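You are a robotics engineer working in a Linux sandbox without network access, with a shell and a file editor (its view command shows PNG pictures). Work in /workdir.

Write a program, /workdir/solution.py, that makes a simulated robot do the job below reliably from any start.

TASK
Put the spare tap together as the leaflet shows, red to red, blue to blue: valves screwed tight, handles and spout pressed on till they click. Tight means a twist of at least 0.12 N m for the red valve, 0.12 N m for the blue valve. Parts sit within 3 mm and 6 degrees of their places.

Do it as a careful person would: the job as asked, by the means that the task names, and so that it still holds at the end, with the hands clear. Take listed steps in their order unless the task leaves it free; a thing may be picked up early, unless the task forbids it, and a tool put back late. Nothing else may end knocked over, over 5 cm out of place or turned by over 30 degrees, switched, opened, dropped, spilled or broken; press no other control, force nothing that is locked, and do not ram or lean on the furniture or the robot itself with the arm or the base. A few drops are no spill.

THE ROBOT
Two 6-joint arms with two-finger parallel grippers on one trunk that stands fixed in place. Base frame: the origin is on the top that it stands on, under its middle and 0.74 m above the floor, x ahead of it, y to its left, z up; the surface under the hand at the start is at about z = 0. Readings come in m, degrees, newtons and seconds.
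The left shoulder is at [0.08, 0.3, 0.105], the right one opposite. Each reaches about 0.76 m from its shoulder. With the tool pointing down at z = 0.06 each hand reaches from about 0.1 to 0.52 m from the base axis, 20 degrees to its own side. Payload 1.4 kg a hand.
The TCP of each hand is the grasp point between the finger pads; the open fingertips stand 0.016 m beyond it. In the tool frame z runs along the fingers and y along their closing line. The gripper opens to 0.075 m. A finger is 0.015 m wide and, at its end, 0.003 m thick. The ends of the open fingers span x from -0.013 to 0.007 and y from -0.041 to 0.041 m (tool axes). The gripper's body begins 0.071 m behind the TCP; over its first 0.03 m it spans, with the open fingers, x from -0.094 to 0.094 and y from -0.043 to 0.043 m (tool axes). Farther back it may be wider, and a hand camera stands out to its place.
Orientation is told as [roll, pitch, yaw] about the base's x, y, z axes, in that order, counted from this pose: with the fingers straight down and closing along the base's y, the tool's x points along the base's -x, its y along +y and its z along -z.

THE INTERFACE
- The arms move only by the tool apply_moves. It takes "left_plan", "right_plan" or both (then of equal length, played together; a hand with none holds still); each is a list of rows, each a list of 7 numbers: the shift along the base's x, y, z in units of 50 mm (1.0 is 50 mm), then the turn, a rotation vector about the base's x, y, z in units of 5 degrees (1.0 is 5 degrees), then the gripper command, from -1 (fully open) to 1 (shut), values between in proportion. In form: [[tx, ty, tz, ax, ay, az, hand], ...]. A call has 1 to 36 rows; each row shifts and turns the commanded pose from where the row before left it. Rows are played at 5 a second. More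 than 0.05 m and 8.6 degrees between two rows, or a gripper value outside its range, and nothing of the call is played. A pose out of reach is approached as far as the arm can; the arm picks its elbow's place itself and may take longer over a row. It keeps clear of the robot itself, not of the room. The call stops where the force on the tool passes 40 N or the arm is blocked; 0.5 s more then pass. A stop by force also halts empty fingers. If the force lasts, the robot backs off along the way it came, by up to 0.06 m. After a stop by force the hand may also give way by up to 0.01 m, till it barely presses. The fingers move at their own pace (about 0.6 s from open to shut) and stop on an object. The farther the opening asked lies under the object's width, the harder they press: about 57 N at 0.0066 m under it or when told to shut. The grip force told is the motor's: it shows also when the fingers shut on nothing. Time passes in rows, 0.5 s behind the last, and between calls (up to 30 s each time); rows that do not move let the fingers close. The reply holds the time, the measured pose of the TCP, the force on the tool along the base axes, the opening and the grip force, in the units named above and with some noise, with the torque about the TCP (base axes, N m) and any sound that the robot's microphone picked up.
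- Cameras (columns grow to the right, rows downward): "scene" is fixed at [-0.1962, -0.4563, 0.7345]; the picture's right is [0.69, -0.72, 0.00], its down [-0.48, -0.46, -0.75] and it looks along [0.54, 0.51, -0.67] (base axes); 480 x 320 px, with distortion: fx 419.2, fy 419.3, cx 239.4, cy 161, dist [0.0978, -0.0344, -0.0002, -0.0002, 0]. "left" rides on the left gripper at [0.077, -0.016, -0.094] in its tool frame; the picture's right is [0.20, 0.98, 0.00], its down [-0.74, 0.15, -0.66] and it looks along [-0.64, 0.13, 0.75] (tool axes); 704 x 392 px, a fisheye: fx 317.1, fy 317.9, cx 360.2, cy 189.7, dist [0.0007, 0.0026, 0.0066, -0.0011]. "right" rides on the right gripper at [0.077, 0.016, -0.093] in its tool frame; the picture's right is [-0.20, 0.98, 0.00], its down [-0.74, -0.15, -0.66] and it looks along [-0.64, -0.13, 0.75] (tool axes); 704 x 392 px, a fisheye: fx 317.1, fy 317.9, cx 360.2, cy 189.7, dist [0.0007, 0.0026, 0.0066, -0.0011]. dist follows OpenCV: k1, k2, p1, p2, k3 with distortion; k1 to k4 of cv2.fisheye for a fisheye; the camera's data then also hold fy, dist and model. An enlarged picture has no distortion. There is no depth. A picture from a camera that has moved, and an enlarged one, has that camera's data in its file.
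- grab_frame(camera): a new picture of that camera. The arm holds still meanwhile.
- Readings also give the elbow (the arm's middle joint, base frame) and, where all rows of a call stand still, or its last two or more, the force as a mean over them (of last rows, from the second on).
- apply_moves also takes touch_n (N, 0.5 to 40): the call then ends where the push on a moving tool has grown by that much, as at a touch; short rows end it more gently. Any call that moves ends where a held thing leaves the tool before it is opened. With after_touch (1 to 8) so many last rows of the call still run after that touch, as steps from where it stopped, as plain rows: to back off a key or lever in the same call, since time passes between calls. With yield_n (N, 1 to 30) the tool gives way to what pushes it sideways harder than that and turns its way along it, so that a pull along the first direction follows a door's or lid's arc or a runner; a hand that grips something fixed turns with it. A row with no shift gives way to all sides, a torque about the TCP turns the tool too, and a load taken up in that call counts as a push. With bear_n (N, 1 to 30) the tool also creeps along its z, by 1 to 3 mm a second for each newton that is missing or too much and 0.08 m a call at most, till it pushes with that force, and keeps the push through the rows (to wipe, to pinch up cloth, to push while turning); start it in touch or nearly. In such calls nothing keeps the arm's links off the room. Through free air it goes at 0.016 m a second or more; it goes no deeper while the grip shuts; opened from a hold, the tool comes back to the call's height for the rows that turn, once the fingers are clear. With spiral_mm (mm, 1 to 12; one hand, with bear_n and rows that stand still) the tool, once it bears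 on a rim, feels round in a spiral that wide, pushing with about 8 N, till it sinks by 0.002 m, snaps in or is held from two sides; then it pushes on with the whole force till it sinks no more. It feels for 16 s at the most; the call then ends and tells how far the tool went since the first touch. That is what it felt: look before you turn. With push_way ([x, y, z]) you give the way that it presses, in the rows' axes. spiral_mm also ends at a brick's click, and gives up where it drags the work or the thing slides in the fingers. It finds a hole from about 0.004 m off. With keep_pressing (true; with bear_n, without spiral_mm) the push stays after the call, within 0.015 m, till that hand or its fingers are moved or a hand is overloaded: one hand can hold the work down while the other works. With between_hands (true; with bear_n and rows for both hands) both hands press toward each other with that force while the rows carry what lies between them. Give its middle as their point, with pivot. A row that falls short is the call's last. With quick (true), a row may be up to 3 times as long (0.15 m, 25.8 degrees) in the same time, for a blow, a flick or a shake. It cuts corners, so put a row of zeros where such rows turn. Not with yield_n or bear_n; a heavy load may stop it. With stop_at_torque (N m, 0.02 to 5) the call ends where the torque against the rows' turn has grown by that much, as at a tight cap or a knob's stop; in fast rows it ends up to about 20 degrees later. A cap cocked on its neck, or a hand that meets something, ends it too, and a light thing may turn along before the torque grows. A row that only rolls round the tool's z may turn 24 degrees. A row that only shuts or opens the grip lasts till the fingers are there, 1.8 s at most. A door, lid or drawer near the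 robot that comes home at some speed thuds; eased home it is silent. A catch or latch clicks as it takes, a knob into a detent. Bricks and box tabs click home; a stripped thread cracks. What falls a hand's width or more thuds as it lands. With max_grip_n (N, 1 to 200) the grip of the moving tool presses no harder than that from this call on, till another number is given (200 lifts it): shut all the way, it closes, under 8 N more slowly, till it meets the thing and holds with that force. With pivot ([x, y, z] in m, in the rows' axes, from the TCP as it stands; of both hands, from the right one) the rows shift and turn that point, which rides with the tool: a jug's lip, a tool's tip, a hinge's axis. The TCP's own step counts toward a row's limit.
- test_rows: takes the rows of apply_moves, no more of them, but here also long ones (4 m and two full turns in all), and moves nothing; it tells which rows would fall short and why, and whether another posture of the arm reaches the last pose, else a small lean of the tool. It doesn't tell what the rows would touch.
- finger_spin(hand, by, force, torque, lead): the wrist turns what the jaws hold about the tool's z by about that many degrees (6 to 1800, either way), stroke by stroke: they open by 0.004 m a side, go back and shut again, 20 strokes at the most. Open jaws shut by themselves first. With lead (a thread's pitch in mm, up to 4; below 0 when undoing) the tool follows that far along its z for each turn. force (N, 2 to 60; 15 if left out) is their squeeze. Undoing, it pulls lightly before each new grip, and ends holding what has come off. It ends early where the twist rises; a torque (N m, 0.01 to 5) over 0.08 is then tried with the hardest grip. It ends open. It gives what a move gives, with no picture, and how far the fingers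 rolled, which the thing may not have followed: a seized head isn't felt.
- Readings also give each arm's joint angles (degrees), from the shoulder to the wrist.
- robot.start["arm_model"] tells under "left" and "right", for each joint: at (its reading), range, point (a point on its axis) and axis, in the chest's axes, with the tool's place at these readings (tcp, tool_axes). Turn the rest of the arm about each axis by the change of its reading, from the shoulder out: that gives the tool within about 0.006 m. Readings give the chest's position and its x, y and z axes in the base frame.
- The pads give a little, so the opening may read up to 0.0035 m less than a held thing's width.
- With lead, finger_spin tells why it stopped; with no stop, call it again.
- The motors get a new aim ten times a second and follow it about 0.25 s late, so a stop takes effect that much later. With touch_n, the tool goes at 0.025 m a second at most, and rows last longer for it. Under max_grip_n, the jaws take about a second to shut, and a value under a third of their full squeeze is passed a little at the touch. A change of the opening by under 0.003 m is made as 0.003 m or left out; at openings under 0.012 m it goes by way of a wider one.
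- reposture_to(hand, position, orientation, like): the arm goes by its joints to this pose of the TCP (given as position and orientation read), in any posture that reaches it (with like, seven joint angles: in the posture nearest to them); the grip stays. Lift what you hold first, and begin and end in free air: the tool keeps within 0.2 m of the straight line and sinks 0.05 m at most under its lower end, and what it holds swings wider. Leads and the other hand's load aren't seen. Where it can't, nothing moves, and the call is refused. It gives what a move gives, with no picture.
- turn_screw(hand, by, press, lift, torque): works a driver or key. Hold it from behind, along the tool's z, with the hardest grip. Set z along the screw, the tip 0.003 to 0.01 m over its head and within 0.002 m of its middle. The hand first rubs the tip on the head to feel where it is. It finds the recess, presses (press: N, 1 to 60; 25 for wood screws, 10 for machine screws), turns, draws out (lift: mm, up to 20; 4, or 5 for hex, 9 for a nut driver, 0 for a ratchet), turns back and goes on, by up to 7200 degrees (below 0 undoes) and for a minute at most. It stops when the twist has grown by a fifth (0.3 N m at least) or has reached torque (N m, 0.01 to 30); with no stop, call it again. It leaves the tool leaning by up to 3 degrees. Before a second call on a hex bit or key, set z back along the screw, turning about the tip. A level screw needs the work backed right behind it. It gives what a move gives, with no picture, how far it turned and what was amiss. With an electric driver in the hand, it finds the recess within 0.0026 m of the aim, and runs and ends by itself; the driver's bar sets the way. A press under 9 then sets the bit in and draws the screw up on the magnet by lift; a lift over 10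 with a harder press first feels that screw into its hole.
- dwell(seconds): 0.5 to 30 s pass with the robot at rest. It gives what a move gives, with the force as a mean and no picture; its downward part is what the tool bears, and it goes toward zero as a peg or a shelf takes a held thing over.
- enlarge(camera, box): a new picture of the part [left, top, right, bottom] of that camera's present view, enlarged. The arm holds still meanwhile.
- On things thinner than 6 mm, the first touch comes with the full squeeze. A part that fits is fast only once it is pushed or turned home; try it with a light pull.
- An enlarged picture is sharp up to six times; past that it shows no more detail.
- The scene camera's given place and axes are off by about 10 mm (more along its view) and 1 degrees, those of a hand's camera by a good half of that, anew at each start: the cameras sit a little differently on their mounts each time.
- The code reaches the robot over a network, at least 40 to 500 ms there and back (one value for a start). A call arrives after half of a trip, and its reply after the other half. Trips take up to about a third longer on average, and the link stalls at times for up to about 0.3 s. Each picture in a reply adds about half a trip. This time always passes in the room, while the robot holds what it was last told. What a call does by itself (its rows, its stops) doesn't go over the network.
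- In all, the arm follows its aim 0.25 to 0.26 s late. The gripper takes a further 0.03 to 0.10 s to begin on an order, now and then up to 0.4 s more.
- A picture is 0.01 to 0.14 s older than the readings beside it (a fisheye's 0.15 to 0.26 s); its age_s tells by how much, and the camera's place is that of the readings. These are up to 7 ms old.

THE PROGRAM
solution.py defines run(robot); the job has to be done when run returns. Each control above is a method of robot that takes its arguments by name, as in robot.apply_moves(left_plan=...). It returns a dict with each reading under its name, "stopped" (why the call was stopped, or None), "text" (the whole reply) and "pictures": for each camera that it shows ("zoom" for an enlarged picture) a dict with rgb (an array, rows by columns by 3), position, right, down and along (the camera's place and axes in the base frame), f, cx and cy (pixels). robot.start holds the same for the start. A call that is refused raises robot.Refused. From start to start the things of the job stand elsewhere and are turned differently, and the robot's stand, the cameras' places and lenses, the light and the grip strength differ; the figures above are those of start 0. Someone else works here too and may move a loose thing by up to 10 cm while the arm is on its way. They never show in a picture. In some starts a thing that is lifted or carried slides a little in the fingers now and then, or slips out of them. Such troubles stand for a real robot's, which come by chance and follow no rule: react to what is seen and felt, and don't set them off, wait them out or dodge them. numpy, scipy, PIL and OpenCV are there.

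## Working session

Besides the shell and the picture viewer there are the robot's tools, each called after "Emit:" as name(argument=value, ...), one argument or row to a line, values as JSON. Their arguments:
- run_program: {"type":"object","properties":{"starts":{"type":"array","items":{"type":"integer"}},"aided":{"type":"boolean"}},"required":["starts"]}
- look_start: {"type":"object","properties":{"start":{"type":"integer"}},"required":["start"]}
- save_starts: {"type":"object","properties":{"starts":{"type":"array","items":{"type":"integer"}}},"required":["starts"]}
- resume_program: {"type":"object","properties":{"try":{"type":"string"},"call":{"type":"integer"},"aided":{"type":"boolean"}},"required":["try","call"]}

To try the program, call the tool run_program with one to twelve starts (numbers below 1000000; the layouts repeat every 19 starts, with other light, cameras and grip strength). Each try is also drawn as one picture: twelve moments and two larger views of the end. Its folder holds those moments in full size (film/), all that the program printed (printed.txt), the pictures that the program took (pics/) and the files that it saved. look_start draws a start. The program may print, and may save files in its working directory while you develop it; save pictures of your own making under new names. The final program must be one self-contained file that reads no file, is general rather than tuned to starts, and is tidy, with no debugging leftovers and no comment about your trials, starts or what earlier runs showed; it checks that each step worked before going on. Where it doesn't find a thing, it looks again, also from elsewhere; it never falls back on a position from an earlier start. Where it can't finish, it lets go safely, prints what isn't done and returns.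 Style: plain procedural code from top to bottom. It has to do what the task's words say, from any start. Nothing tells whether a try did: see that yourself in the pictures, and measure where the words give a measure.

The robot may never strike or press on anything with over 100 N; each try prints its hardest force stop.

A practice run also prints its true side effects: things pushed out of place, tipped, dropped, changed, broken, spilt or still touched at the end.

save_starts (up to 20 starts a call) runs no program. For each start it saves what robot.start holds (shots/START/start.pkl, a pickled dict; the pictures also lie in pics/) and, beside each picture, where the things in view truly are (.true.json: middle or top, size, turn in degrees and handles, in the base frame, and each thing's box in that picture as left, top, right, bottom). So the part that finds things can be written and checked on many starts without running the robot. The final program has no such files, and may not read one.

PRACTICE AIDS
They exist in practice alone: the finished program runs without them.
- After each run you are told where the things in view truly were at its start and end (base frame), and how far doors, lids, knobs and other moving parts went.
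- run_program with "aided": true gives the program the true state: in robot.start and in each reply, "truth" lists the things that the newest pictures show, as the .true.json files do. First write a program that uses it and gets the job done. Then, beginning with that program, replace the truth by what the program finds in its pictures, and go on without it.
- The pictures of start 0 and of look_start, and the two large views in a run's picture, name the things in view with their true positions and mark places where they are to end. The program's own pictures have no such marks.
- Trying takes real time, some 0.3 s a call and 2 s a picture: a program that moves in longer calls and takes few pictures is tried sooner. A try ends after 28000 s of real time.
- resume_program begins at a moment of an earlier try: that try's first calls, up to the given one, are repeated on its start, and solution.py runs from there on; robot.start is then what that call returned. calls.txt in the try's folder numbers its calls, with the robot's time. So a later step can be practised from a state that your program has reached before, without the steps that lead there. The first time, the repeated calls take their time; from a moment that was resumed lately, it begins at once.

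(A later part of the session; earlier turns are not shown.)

```bash
cd /workdir && wc src/*.py && cat dev/final.sh
```

```text
   156    565   4141 src/a_geom.py
   113    726   5150 src/b_models.py
    29    345   2211 src/b_parts.py
   203   1406   9460 src/c_vision.py
   220   1632  10689 src/d_arm.py
   134    840   6333 src/e_calib.py
   267   2032  14946 src/f_find.py
   476   3580  25986 src/g_plan.py
   238   1375  11125 src/h_act.py
   905   5770  44652 src/i_steps.py
    22     74    638 src/j_run.py
  2763  18345 135331 total
#!/bin/bash
# the final solution.py: src without the development lines
cd /workdir; cat src/*.py | grep -v -E '^\s*(show|mark|dbg)\(' | cat -s > /tmp/fin.py
python3 - <<'P'
import re
s=open('/tmp/fin.py').read()
s=re.sub(r'\n+(?=def |class |# -{20})','\n\n\n',s)
s=re.sub(r'(?m)^(# -{20}.*)\n+',r'\1\n\n',s)
s=re.sub(r'(?m)^(def .*\n(?:(?:    .*)?\n)*?    .*\n)\n(?=[A-Z#])',r'\1\n\n',s)
open('/workdir/solution.py','w').write(s)
P
python3 -c "import solution"; python3 -m pyflakes solution.py 2>/dev/null; wc solution.py
```

```bash
cd /workdir && cat src/g_plan.py
```

```text
# ---------------------------------------------------------------- the parts, and how to hold them

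FINGER_OUTLINE = np.array([(7, 0, -25), (7, 0, 0), (6, 0, 16), (-6, 0, 17), (-14, 0, 0), (-34, 0, -25)]) * MM


def leaning(lean, turn=0.0):
    """A tool that points down a part's axis and closes along its y, then leans about y."""
    return about(1, lean * DEG) @ DOWN @ about(2, turn * DEG)


def finger_rim(R):
    t = np.linspace(0, 1, 20)[:, None]
    return np.vstack([a + t * (b - a) for a, b in zip(FINGER_OUTLINE[:-1], FINGER_OUTLINE[1:])]) @ R.T


def grasp_list(rows):
    """Tool frames in a part's frame, with the opening to come with, the width held, a drawback, and whether it can seat the part."""
    return dict(zip(("tool", "opening", "width", "cost", "seats"), map(np.array, zip(*rows))))


def some(grasps, which):
    return {key: column[which] for key, column in grasps.items()}


def joined(*lists):
    return {key: np.concatenate([grasps[key] for grasps in lists]) for key in lists[0]}


def tips_height(tool, opening):
    x, y, z, place = np.moveaxis(tool[..., 2, :], -1, 0)
    return place + 0.0167 * z - 0.006 * np.abs(x) - (opening / 2 + 0.002) * np.abs(y)


def valve_grasps():
    """On the hexagon, or else, to get a valve out of a corner, on its thread or stem, with one finger brushing it, or end to end."""
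    rows, lying = [], on_its_side(0, 0, 0)
    holds = ((0.0203, 1, 0.022, 0.0), (0.0152, -1, 0.019, 0.2), (0.0385, 1, 0.007, 0.4), (0.049, 1, 0.007, 0.6))
    for (edge, way, width, drawback), lean, turn, roll, spare in product(
            holds, (-45, -50, -55, -60, -65, -70, -80, -90, -100, -110, -120, -130), (0, 180), (0, -12, 12, -24, 24), (2, 4, 7, 11)):
        R, opening = leaning(lean, turn), width + 2 * spare * MM
        rim = finger_rim(R)
        for depth in np.arange(0.0095, 0.003, -0.001):
            x = depth - rim[:, 0].max()
            tool = flat(0, 0, roll * DEG) @ frame([x, 0, edge - way * (way * rim[np.abs(rim[:, 0] + x) < 0.012, 2]).min()], R)
            if tips_height(lying @ tool, opening) > 0.0015:
                cost = drawback + abs(roll) / 50 + 2 / spare - 0.18 + (0.0095 - depth) * 60
                rows.append((tool, opening, width, cost, drawback == 0 and lean > -85 and abs(roll) < 20))
                if spare == 4 and lean % 10 == 0:
                    rows += [(tool @ frame([0, side * (0.0035 + width / 10), 0]), opening, width, cost + 0.9, False) for side in (-1, 1)]
                break
    for lean, turn, shift in product((0, -12, 12, -24, 24), (0, 180), (0, -0.003, 0.003)):
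        tool = flat(0, shift, 90 * DEG) @ upright_grasp(lean, 1.5, 9) @ flat(0, 0, turn * DEG)
        rows.append((inv(lying) @ tool, 0.074, 0.062, 0.5 + abs(shift) * 80, False))
    return grasp_list(rows)


def upright_grasp(lean, lowest, middle):
    """From above, the fingertips down to one height and the pads centred on the axis at another."""
    R = leaning(lean)
    rim = finger_rim(R)
    z = lowest * MM - rim[:, 2].min()
    level = rim[np.abs(rim[:, 2] + z - middle * MM) < 0.001, 0]
    return frame([-(level.min() + level.max()) / 2, 0, z], R)


def upright_grasps(turn, lowest, middle, width, openings):
    return grasp_list((flat(0, 0, turn * DEG) @ upright_grasp(lean, lowest, middle), opening, width,
                       (lean / 35) ** 2 + 0.3 * k, True)
                      for lean in (0, -10, 10, -20, 20, -30, 30, -35, 35, -40, 40) for k, opening in enumerate(openings))


def overturned_grasps(turn, lowest, middle, width, openings):
    """On a shroud or handle that lies upside down."""
    return grasp_list((frame([0, 0, 0.027], about(2, turn * DEG) @ about(1, np.pi)) @ upright_grasp(lean, lowest, middle), opening, width,
                       0.3 * k, False) for lean in (0, -20, 20, -30, 30, -35, 35, -40, 40, -45, 45) for k, opening in enumerate(openings))


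def shroud_grasps():
    on_side = grasp_list((frame([0, 0, 0.011], leaning(side * lean)) @ frame([0.002, 0, -0.004]), opening, 0.038, 0.3 * k, False)
                         for lean in range(50, 131, 5) for side in (-1, 1) for k, opening in enumerate((0.066, 0.052)))
    return joined(upright_grasps(0, 4, 9, 0.038, (0.066, 0.052)), on_side, overturned_grasps(0, 8, 17, 0.038, (0.066, 0.052)))


def handle_grasps():
    on_knobs = grasp_list((flat(0, 0, 45 * DEG) @ frame([side * 0.016, 0, 0.0174], leaning(side * lean)) @ frame([0.002, 0, -0.005]),
                           0.064, 0.045, 0.4, False) for lean in range(30, 111, 10) for side in (-1, 1))
    return joined(upright_grasps(45, 11, 19, 0.026, (0.056, 0.044)), on_knobs, overturned_grasps(45, 14.5, 21, 0.024, (0.05, 0.04)))


def spout_grasps():
    """On the rising tube, so that a push goes straight down the spigot, with the camera beside the bow, where it sees the collar;
    or with the fingertips alone, for a spout that lies on the table."""
    standing = grasp_list((frame([0, 0, z * MM], about(2, side * turn * DEG) @ leaning(lean)) @ frame([0.004, 0, -0.003]),
                           0.046, 0.018, ((lean - 15) / 30) ** 2 + abs(z - 55) / 100 + max(turn - 120, 0) / 60, True)
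                          for z, lean, turn, side in product((35, 50, 65, 80), (0, 10, 20, 25, 30, 40), range(70, 151, 10), (-1, 1)))
    lying = grasp_list((frame([0, 0, z * MM], about(2, side * turn * DEG) @ leaning(way * lean)) @ frame([0, 0, -0.0105 - abs(turn - 90) * 1e-4]),
                        0.04, 0.018, 1 + abs(turn - 90) / 100, lean < 70 and way > 0)
                       for z, lean, turn, side, way in product((35, 55, 70, 78), (45, 50, 55, 60, 75, 90, 105, 120), (60, 75, 90, 105, 120),
                                                               (-1, 1), (-1, 1)))
    grasps = joined(standing, lying)
    balls = np.vstack([hand_balls(hand, 0.046) for hand in HANDS])
    X = apply(np.stack([backed(grasps["tool"], d) for d in (0, 0.02, 0.04)], 1), balls[:, :3])
    room = room_to(part_blocks("spout", np.eye(4)), X, balls[:, 3]).min(1)
    return some({**grasps, "cost": grasps["cost"] + np.maximum(1 - room / 0.008, 0)}, room > 0.003)


def bow_grasps():
    """On the top of the bow of a spout that lies, with the camera over the outlet, from where it sees the collar."""
    return grasp_list((frame([0.05, 0, 0.0828], about(1, along * DEG)) @ frame([-0.05, 0, 0], about(2, side * turn * DEG) @ leaning(lean))
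                       @ frame([0, 0, -0.0105 - abs(turn - 90) * 1e-4]), 0.04, 0.018, abs(turn - 90) / 60 + abs(lean - 85) / 60 + abs(along - 95) / 100, False)
                      for along, lean, turn, side in product((60, 75, 90, 105), (70, 80, 90, 100), (70, 80, 90, 100, 110), (-1, 1)))


def turns(step):
    return flat(0, 0, np.arange(0, 360, step) * DEG)


def balls_of(points):
    return np.array(points, float) * MM


def part_blocks(kind, T):
    if kind == "valve":
        return [drum(T, 9.5, 0, 16), drum(T, 13.5, 16, 19), drum(T, 11.5, 19, 37), drum(T, 3.5, 37, 62)]
    if kind == "shroud":
        return [drum(T, 19.5, 0, 27)]
    if kind == "handle":
        return [drum(T, 11.8, 0, 27)] + [rod(*apply(T, np.array([(x, y, 19), (-x, -y, 19)]) * MM), 0.005) for x, y in ((24, 0), (0, 24))]
    line = apply(T, SPOUT_LINE)
    return [rod(a, b, 0.01) for a, b in zip(line[:-1], line[1:])]


SPOUT_LINE = np.array([(0, 0, 0)] + [(50 - 50 * np.cos(a), 0, 83 + 50 * np.sin(a))
                                     for a in np.linspace(0, np.pi, 7)] + [(100, 0, 74)]) * MM
THREAD, PITCH = 0.006, 0.002
KINDS = {
    "valve": {
        "model": VALVE, "rolls": (0, 20, 40), "grasps": valve_grasps(), "seat": 0.06, "way_in": 0.03, "mouths": (0.016,),
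        "pick_turns": turns(360), "seat_turns": turns(10), "radius": 0.03, "rests": ((96, 0), (0, 0)),
        "balls": balls_of([(0, 0, 8, 9), (0, 0, 18, 13), (0, 0, 28, 11), (0, 0, 45, 4), (0, 0, 58, 4)])},
    "shroud": {
        "model": SHROUD, "rolls": (0,), "grasps": shroud_grasps(), "seat": 0.076, "way_in": 0.052, "mouths": (0.046, 0.021),
        "pick_turns": turns(15), "seat_turns": turns(15), "radius": 0.024, "rests": ((0, 0), (95, 0), (180, 0)),
        "releases": ((0, 0, 0), (20, 0, 0.2), (35, 0, 0.5), (88, 0, 1.5), (95, 0, 1.6), (104, 0, 1.9), (180, 0, 3)),
        "balls": balls_of([(x, y, z, 8) for x, y in ((12, 0), (-12, 0), (0, 12), (0, -12)) for z in (7, 20)])},
    "handle": {
        "model": HANDLE, "rolls": (0,), "grasps": handle_grasps(), "seat": 0.1065, "way_in": 0.026, "mouths": (0.0155,),
        "pick_turns": turns(90), "seat_turns": turns(90), "radius": 0.03, "rests": ((0, 0), (55, 45), (168, 45), (180, 0)),
        "releases": ((0, -45, 0), (18, -45, 0.15), (55, -45, 0.8), (72, -45, 1.0), (84, -45, 1.5), (180, -45, 3)),
        "balls": balls_of([(0, 0, 10, 11)] + [(x, y, 19, 6) for x, y in ((23, 0), (-23, 0), (0, 23), (0, -23))])},
    "spout": {
        "model": SPOUT, "rolls": (0,), "grasps": spout_grasps(), "seat": 0.082, "way_in": 0.032, "mouths": (0.023,),
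        "pick_turns": turns(360), "seat_turns": turns(360), "radius": 0.08, "rests": ((90, 90), (90, -90)),
        "balls": np.vstack([np.c_[np.linspace(a, b, 3 + 3 * (a[2] == 0)), [0.011] * (3 + 3 * (a[2] == 0))] for a, b in zip(SPOUT_LINE[:-1], SPOUT_LINE[1:])]
                           + [balls_of([(0, 0, -14, 7)])])},
}


def kind_of(name):
    return name.split()[-1]


def stands(T):
    return T[2, 2] > 0.95


def middle_of(name, T):
    return (T @ MIDDLES[kind_of(name)])[:3, 3]


def lowest_point(kind, T):
    return min(apply(T, outline(KINDS[kind]["model"], apply(inv(T), eye), 0.002)[0])[:, 2].min() for eye in 9 * np.eye(3)[:2])


def resting(kind, tilt, spin):
    """A part that is spun about its axis, then tilted, and touches the table, its middle over the origin."""
    T = frame(R=about(1, tilt * DEG) @ about(2, spin * DEG)) @ inv(MIDDLES[kind])
    return raised(T, -lowest_point(kind, T))


def post(tap, name):
    """The foot of the post on which a part belongs, turned as the part has to be."""
    return tap @ {"red": flat(0, 0.078), "blue": flat(0, -0.078), "spout": flat(0, 0, np.pi)}[name.split()[0]]


def seat(tap, name):
    return post(tap, name) @ frame([0, 0, KINDS[kind_of(name)]["seat"]])


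# The tap's board is fixed in the room: the wall is this far behind it; the sill and the pane are this far to its right, and this high.
BACK_WALL = 0.405
WINDOW = ((0.665, 0.145), (0.785, 2.0))


def present_poses(job):
    return job["parts"] | {arm["load"]: tool_of(arm) @ arm["held"] for arm in job["arms"].values() if arm["load"]}


def scenery(job, without=None):
    """Everything on the table, but for one part."""
    tap = job["tap"]
    blocks = fixtures(job) + [drum(tap, 16, 0, 82), rod(*apply(tap, [(0, -0.07, 0.045), (0, 0.07, 0.045)]), 0.01)]
    blocks += [drum(post(tap, colour), radius, 0, top) for colour in COLOURS for radius, top in ((20, 76), (27, 30))]
    blocks += [drum(np.eye(4), 50, 0, 70), drum(np.eye(4), 35, 0, 900), block(flat(tap[0, 3] + BACK_WALL + 0.5, 0), (0.5, 2, 2))]
    blocks += [block(flat(0, tap[1, 3] - distance - 0.5), (2, 0.5, height)) for distance, height in WINDOW]
    blocks += [block(job["things"]["leaflet"] @ frame([0.075, 0, 0.132], about(1, 30 * DEG)) @ frame([0.05, 0, 0]), (0.052, 0.212, 0.155))]
    for name, T in present_poses(job).items():
        if name != without:
            blocks += part_blocks(kind_of(name), T) + [block(T @ frame([0.05, 0, 0.095]), (0.04, 0, 0.025), 0.0, 0.008)] * (name == "spout")
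    return blocks


def other_hand(hand):
    return HANDS[hand == "left"]


def mirrored(hand, degrees):
    """A posture that is given for the right arm."""
    return np.array(degrees) * DEG * ([1] * 6 if hand == "right" else [-1, 1, 1, 1, -1, -1])


PARKED = (-58, -38, 103, 82, 24, 111)


def obstacles(job, hand, without=None, other_posture=None):
    """What one arm has to keep clear of: the scenery and the other arm, parked unless its posture is given."""
    other = other_hand(hand)
    shoulder, elbow, wrist, tool = chain(other, mirrored(other, PARKED) if other_posture is None else other_posture)
    return scenery(job, without) + [
        drum(frame(arm_base(other)), 50, 0, 70), rod(shoulder, elbow, 0.06), rod((shoulder + elbow) / 2, elbow, 0.085),
        rod(elbow, wrist, 0.085), rod(wrist, tool[:3, 3], 0.08), rod(*apply(tool, [(-0.07, 0, -0.09), (0.085, 0, -0.1)]), 0.065)]


def ease(arm, tools, gaps, blocks):
    """How well a hand gets through each sequence of tool frames: up to 2, and -9 where it doesn't."""
    q = motor_posture(arm, tools)
    room = joint_room(q).min(-1)
    ok = (room > 1 * DEG) & (np.abs(np.diff(q, axis=-2)).max((-1, -2), initial=0) < 40 * DEG)
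    score, gaps = np.full(room.shape, -9.0), np.broadcast_to(gaps, room.shape)
    for gap in np.unique(gaps[ok]):
        these = ok & (gaps == gap)
        clear = np.concatenate([clearance(arm, chunk, hand_balls(arm["hand"], gap), blocks, True).min(-1)
                                for chunk in np.array_split(q[these], these.sum() // 200 + 1)])
        roomy = 1.5 * np.sqrt(np.clip(clear / 0.01, 0, 1)) + 0.5 * np.minimum(room[these] / (8 * DEG), 1)
        score[these] = np.where(clear > -0.004, roomy + 700 * np.minimum(clear, 0), -9)
    return score


STAND_OFF, LIFT = 0.04, 0.03


def pick_ease(arm, grasps, poses, blocks, floor=0.0):
    """For each pose of a part and each grasp: how well it can be taken or put down, the fingertips staying above a floor."""
    tools = poses[:, None] @ grasps["tool"]
    ways = np.stack([backed(tools, STAND_OFF), backed(tools, 0.018), tools, raised(tools, LIFT - 0.004)], -3)
    return np.where(tips_height(tools, grasps["opening"]) > floor, ease(arm, ways, grasps["opening"], blocks), -9)


def seat_ease(arm, kind, grasps, poses, blocks):
    way_in = KINDS[kind]["way_in"]
    tools = raised(poses[:, None] @ grasps["tool"], THREAD * (kind == "valve"))
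    down = np.stack([raised(tools, way_in), raised(tools, way_in / 2), tools], -3)
    away = np.stack([tools, backed(tools, 0.015), backed(tools, 0.03)], -3)
    return np.minimum(ease(arm, down, grasps["width"], blocks), ease(arm, away, grasps["width"] + 0.016, blocks) + 0.3)


def turning_ease(arm, grasps, pose, ends, blocks):
    """For each end and each grasp: how well the hand gets round with a spout that is turned in its hole."""
    angles = wrap(yaw_of(ends) - yaw_of(pose))[:, None] * np.linspace(0, 1, 8)
    return ease(arm, (pose @ flat(0, 0, angles))[:, None] @ grasps["tool"][:, None], grasps["width"], blocks)


def best_transfer(arm, kind, grasps, pose, ends, blocks, end_ease):
    """The best grasp, with the poses of the part at which it begins and ends; grasps like those that failed count less."""
    starts = pose @ (turns(30) if kind == "valve" and stands(pose) else KINDS[kind]["pick_turns"])
    pick = pick_ease(arm, grasps, starts, blocks, lowest_point(kind, pose) - 0.004 * (kind == "valve"))
    for failed in arm["failed"]:
        change = inv(failed) @ starts[:, None] @ grasps["tool"]
        pick -= 0.6 * (norm(change[..., :3, 3], axis=-1) < 0.012) * (np.trace(change[..., :3, :3], axis1=-2, axis2=-1) > 2.85)
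    shortlist = np.argsort(grasps["cost"] - pick.max(0))[:250]
    shortlist = shortlist[pick.max(0)[shortlist] > -9]
    if not len(shortlist) or not len(ends):
        return {"score": -9}
    pick, grasps = pick[:, None, shortlist], some(grasps, shortlist)
    put = end_ease(grasps)
    if kind == "spout" and stands(pose) and apart(pose, ends[0]) < 0.012:
        put = np.minimum(put, turning_ease(arm, grasps, pose, ends, blocks))
    score = 0.6 * np.minimum(pick, put) + 0.2 * (pick + put) - grasps["cost"]
    i, j, g = np.unravel_index(score.argmax(), score.shape)
    return {**some(grasps, g), "score": score.max(), "hand": arm["hand"], "start": starts[i], "end": ends[j]}


def plan_seating(job, name, seats, choice):
    """The best hand and grasp to bring a part from where it is to one of these poses on the tap."""
    kind, plans = kind_of(name), []
    for arm in job["arms"].values():
        blocks = obstacles(job, arm["hand"], name)
        plans.append(best_transfer(arm, kind, choice, job["parts"][name], seats, blocks,
                                   lambda grasps: seat_ease(arm, kind, grasps, seats, blocks) - turn_to_go(job, name, seats)[:, None]))
    return {**max(plans, key=lambda plan: plan["score"]), "to_seat": True}


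def turn_to_go(job, name, seats):
    """The drawback of standing the spout in its socket so that it has yet to be turned."""
    return (name == "spout") * np.interp(np.abs(yaw_of(inv(seat(job["tap"], name)) @ seats)) / DEG, (0, 10, 180), (0, 0.4, 1.4))


def seating_grasps(kind):
    grasps = some(KINDS[kind]["grasps"], KINDS[kind]["grasps"]["seats"])
    return {**grasps, "cost": grasps["cost"] + (kind == "valve") * np.abs(grasps["tool"][:, 2, 2] + 0.55)}


def releases(kind, pose, spots):
    """Poses at which to let a part go, and their drawbacks: one that has toppled is turned up as far as the hand can lean, just over a spot."""
    if "releases" not in KINDS[kind] or stands(pose):
        return spots, np.zeros(len(spots))
    ways = [(raised(resting(kind, side * tilt, spin), height), cost + 45 * height)
            for (tilt, spin, cost), side, height in product(KINDS[kind]["releases"], (-1, 1), (0, 0.005, 0.012, 0.025))]
    return np.concatenate([spots @ T for T, _ in ways]), np.repeat([cost for _, cost in ways], len(spots))


def plan_moving(job, name, spots, costs, choice):
    """The best hand and choice of grasp to bring a part to one of these spots, each of which has its drawback."""
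    plans = []
    for arm in job["arms"].values():
        blocks = obstacles(job, arm["hand"], name)
        plans.append(best_transfer(arm, kind_of(name), choice, job["parts"][name], spots, blocks,
                                   lambda grasps: pick_ease(arm, grasps, spots, blocks) - costs[:, None]))
    return max(plans, key=lambda plan: plan["score"])


def plan_relay(job, name, seats, choice):
    """The best hand and choice of grasp to bring a part to a free spot from which it can be seated."""
    kind, spots, onward = kind_of(name), free_spots(job, name), []
    for arm in job["arms"].values():
        grasps, blocks = seating_grasps(kind), obstacles(job, arm["hand"], name)
        tools = spots[0] @ grasps["tool"]
        grasps = some(grasps, (tips_height(tools, grasps["opening"]) > 0) & (tools[:, 2, 2] < -0.5))
        grasps = some(grasps, np.argsort(grasps["cost"])[:400 // len(seats)])
        seating = seat_ease(arm, kind, grasps, seats, blocks) - turn_to_go(job, name, seats)[:, None]
        onward.append((np.minimum(pick_ease(arm, grasps, spots, blocks), seating.max(0)) - grasps["cost"]).max(1))
    onward = np.max(onward, 0)
    spots = spots[onward > max(onward.max(initial=0) - 0.4, -3)]
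    plan = plan_moving(job, name, *releases(kind, job["parts"][name], spots[::len(spots) // 40 + 1]), choice)
    return {**plan, "score": min(plan["score"], onward.max(initial=-9)) - 0.5, "to_seat": False}


def sticks_in(holder, spout):
    """Whether a spout is in its holder, as one that stands lower than the tap has to be."""
    return stands(spout) and spout[2, 3] < 0.05 or holder is not None and any(
        apart(T, spout) < 0.035 and angle_between(T[:3, 2], spout[:3, 2]) < 15 * DEG for T in flipped(holder) @ SPOUT_HOLE)


def props_holder(job, name):
    return name == "spout" and not stands(job["parts"][name]) and sticks_in(job["things"].get("holder"), job["parts"][name])


def seats_for(job, name, awkward=False):
    """The poses that a part may be given on the tap; a spout that has fallen or is held awkwardly is first stood in its socket anyhow."""
    anyhow = name == "spout" and (awkward or not stands(job["parts"][name]))
    return seat(job["tap"], name) @ (turns(20) if anyhow else KINDS[kind_of(name)]["seat_turns"])


def plan_turn(job):
    """The best hand and grasp to turn a spout that stands loose in its socket, all the way to its seat or part of the way."""
    place = seat(job["tap"], "spout")
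    to_go = yaw_of(inv(place) @ job["parts"]["spout"])
    seats = place @ flat(0, 0, np.sign(to_go) * np.arange(0, max(abs(to_go) - 20 * DEG, DEG), 10 * DEG))
    plans = [plan_seating(job, "spout", seats[:1], seating_grasps("spout"))]
    if len(seats) > 1:
        plans.append({**plan_seating(job, "spout", seats[1:], KINDS["spout"]["grasps"]), "to_seat": False})
    return max(plans, key=lambda plan: plan["score"] + 0.3 * plan["to_seat"])


def in_place(job, name):
    return stands(job["parts"][name]) and apart(job["parts"][name], seat(job["tap"], name)) < 0.012


def loose_in_socket(job, name):
    return name == "spout" and in_place(job, name) and name not in job["clicked"]


def plan_transfer(job, name):
    """Chooses hand and grasp to bring a part to its seat or, where none does that well, to a better spot first."""
    kind, seats = kind_of(name), seats_for(job, name)
    if loose_in_socket(job, name):
        return plan_turn(job)
    if props_holder(job, name):
        return plan_relay(job, name, seats, bow_grasps())
    plan = plan_seating(job, name, seats, seating_grasps(kind))
    if plan["score"] > 0.8 or in_place(job, name):
        return plan
    return max(plan, plan_relay(job, name, seats, KINDS[kind]["grasps"]), key=lambda plan: plan["score"])


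def outlook(job, name, poses):
    """The score that the best plan for a part would have if some parts had these poses."""
    return plan_transfer({**job, "parts": job["parts"] | poses}, name)["score"]


def way_out(job, name):
    """The level direction in which a valve that lies close to something can roll clear of it; zero where there is none."""
    T, balls = job["parts"][name], KINDS["valve"]["balls"]
    if kind_of(name) != "valve" or stands(T):
        return np.zeros(3)
    ways = np.outer((0, -1, 1), unit(np.cross(UP, T[:3, 2])))
    room = room_to(scenery(job, name), apply(T, balls[:, :3]) + 0.025 * ways[:, None], balls[:, 3])
    return ways[np.argmax(np.minimum(room, 0.025) + [0.008, 0, 0])]


ROLLED = 0.013


def plan_rolling(job, name, way):
    """The best hand, and pose of its shut fingers on the back of a valve's hexagon, to roll the valve that way."""
    T, plans = job["parts"][name], []
    tilt, heading, roll = (v.ravel() * DEG for v in np.meshgrid((0, 15, 30, 45), range(0, 360, 20), range(0, 360, 20)))
    tools = backed(frame(apply(T, [0, 0, 0.028]) - 0.004 * way + 0.007 * UP, about(2, heading) @ about(1, tilt) @ about(2, roll) @ DOWN), 0.016)
    ends = shifted(tools, 2 * ROLLED * way)
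    for arm in job["arms"].values():
        score = ease(arm, np.stack([backed(tools, STAND_OFF), raised(tools, 0.015), tools, ends, backed(ends, 0.03)], 1), 0.0,
                     obstacles(job, arm["hand"], name)) - 0.6 * tilt - 0.4 * (1 - np.abs(tools[:, :3, 1] @ way))
        plans.append({"score": score.max(), "hand": arm["hand"], "tool": inv(T) @ tools[score.argmax()]})
    return max(plans, key=lambda plan: plan["score"])


def free_spots(job, name):
    """Poses in which a part can be put down on open table; for a spout that stands, turned otherwise in its hole."""
    kind, T = kind_of(name), job["parts"][name]
    if name == "spout" and stands(T):
        spots = T @ flat(0, 0, np.outer((-1, 1), np.arange(0, 101, 10)) * DEG)
        free = room_to(scenery(job, name), apply(spots, SPOUT_LINE[3:]), 0.014) > 0.008
        free[:, 0] = True
        return spots[np.minimum.accumulate(free, 1)]
    x, y = (v.ravel() for v in np.meshgrid(np.arange(0.12, 0.45, 0.04), np.arange(-0.48, 0.49, 0.04)))
    blocks = scenery(job, name) + [drum(frame(arm_base(hand)), 95, 0, 100) for hand in HANDS]
    room = room_to(blocks, np.c_[x, y, 0 * x + 0.015][:, None], 0.0)
    free = (room >= min(max(0.055, KINDS[kind]["radius"] + 0.015), np.sort(room)[-8])) & (np.abs(y - job["tap"][1, 3]) < 0.45)
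    rest = {"valve": on_its_side(0, 0, 0), "spout": resting("spout", 90, 90 * np.sign(T[2, 1]))}.get(kind, np.eye(4))
    return flat(x[free, None], y[free, None], np.arange(0, 360, 30) * DEG).reshape(-1, 4, 4) @ rest


SPARE_TURN = 30 * DEG


def plan_strokes(job, name):
    """Chooses a hand, its grasp on a valve in its post at the start of a stroke, the stroke's angle and a way to come by."""
    yaws, plans = np.arange(360, 0, -10) * DEG, []
    place = seat(job["tap"], name)
    for arm, lean in product(job["arms"].values(), (0, -15, 15, -30, 30)):
        blocks = obstacles(job, arm["hand"], name)
        grasps = flat(0, 0, yaws) @ upright_grasp(lean, 21.5, 28)
        turning = ease(arm, np.stack([place @ grasps, raised(place, THREAD) @ grasps], 1), 0.04, blocks)
        for way in np.array([(0, 0, -50), (-35, 0, -10), (35, 0, -10)]) * MM:
            tools = np.stack([raised(place, THREAD) @ grasps @ frame(way * t) for t in (1, 0.5)], 1)
            coming = ease(arm, tools, 0.05, blocks)
            for span in (120, 60):
                worst = np.min([np.roll(turning, -k) for k in range(span // 10 + 4)] + [coming], 0)
                score = worst + span / 200 - abs(lean) / 60 - 0.03 * np.abs(motor_posture(arm, place @ grasps)[:, 5] + span * DEG / 2)
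                k = score.argmax()
                plans.append({"score": score[k], "hand": arm["hand"], "tool": grasps[k], "span": span * DEG, "way": way})
    plan = max(plans, key=lambda plan: plan["score"])
    if plan["score"] < -3:
        raise Trouble(f"no hand has room to turn the {name}")
    return plan


def as_held(arm):
    return grasp_list([(inv(arm["held"]), arm["gap"] + 0.016, arm["gap"], 0.0, True)])


def handiest(arm, poses, score):
    """Of the poses of a held part with a good score, one that is near the arm's present posture."""
    if not len(poses) or score.max() < -3:
        raise Trouble(f"the {arm['load']} can't be put there as it is held")
    return poses[np.argmax(score - 0.1 * np.abs(motor_posture(arm, poses @ inv(arm["held"])) - arm["q"]).max(1))]
```

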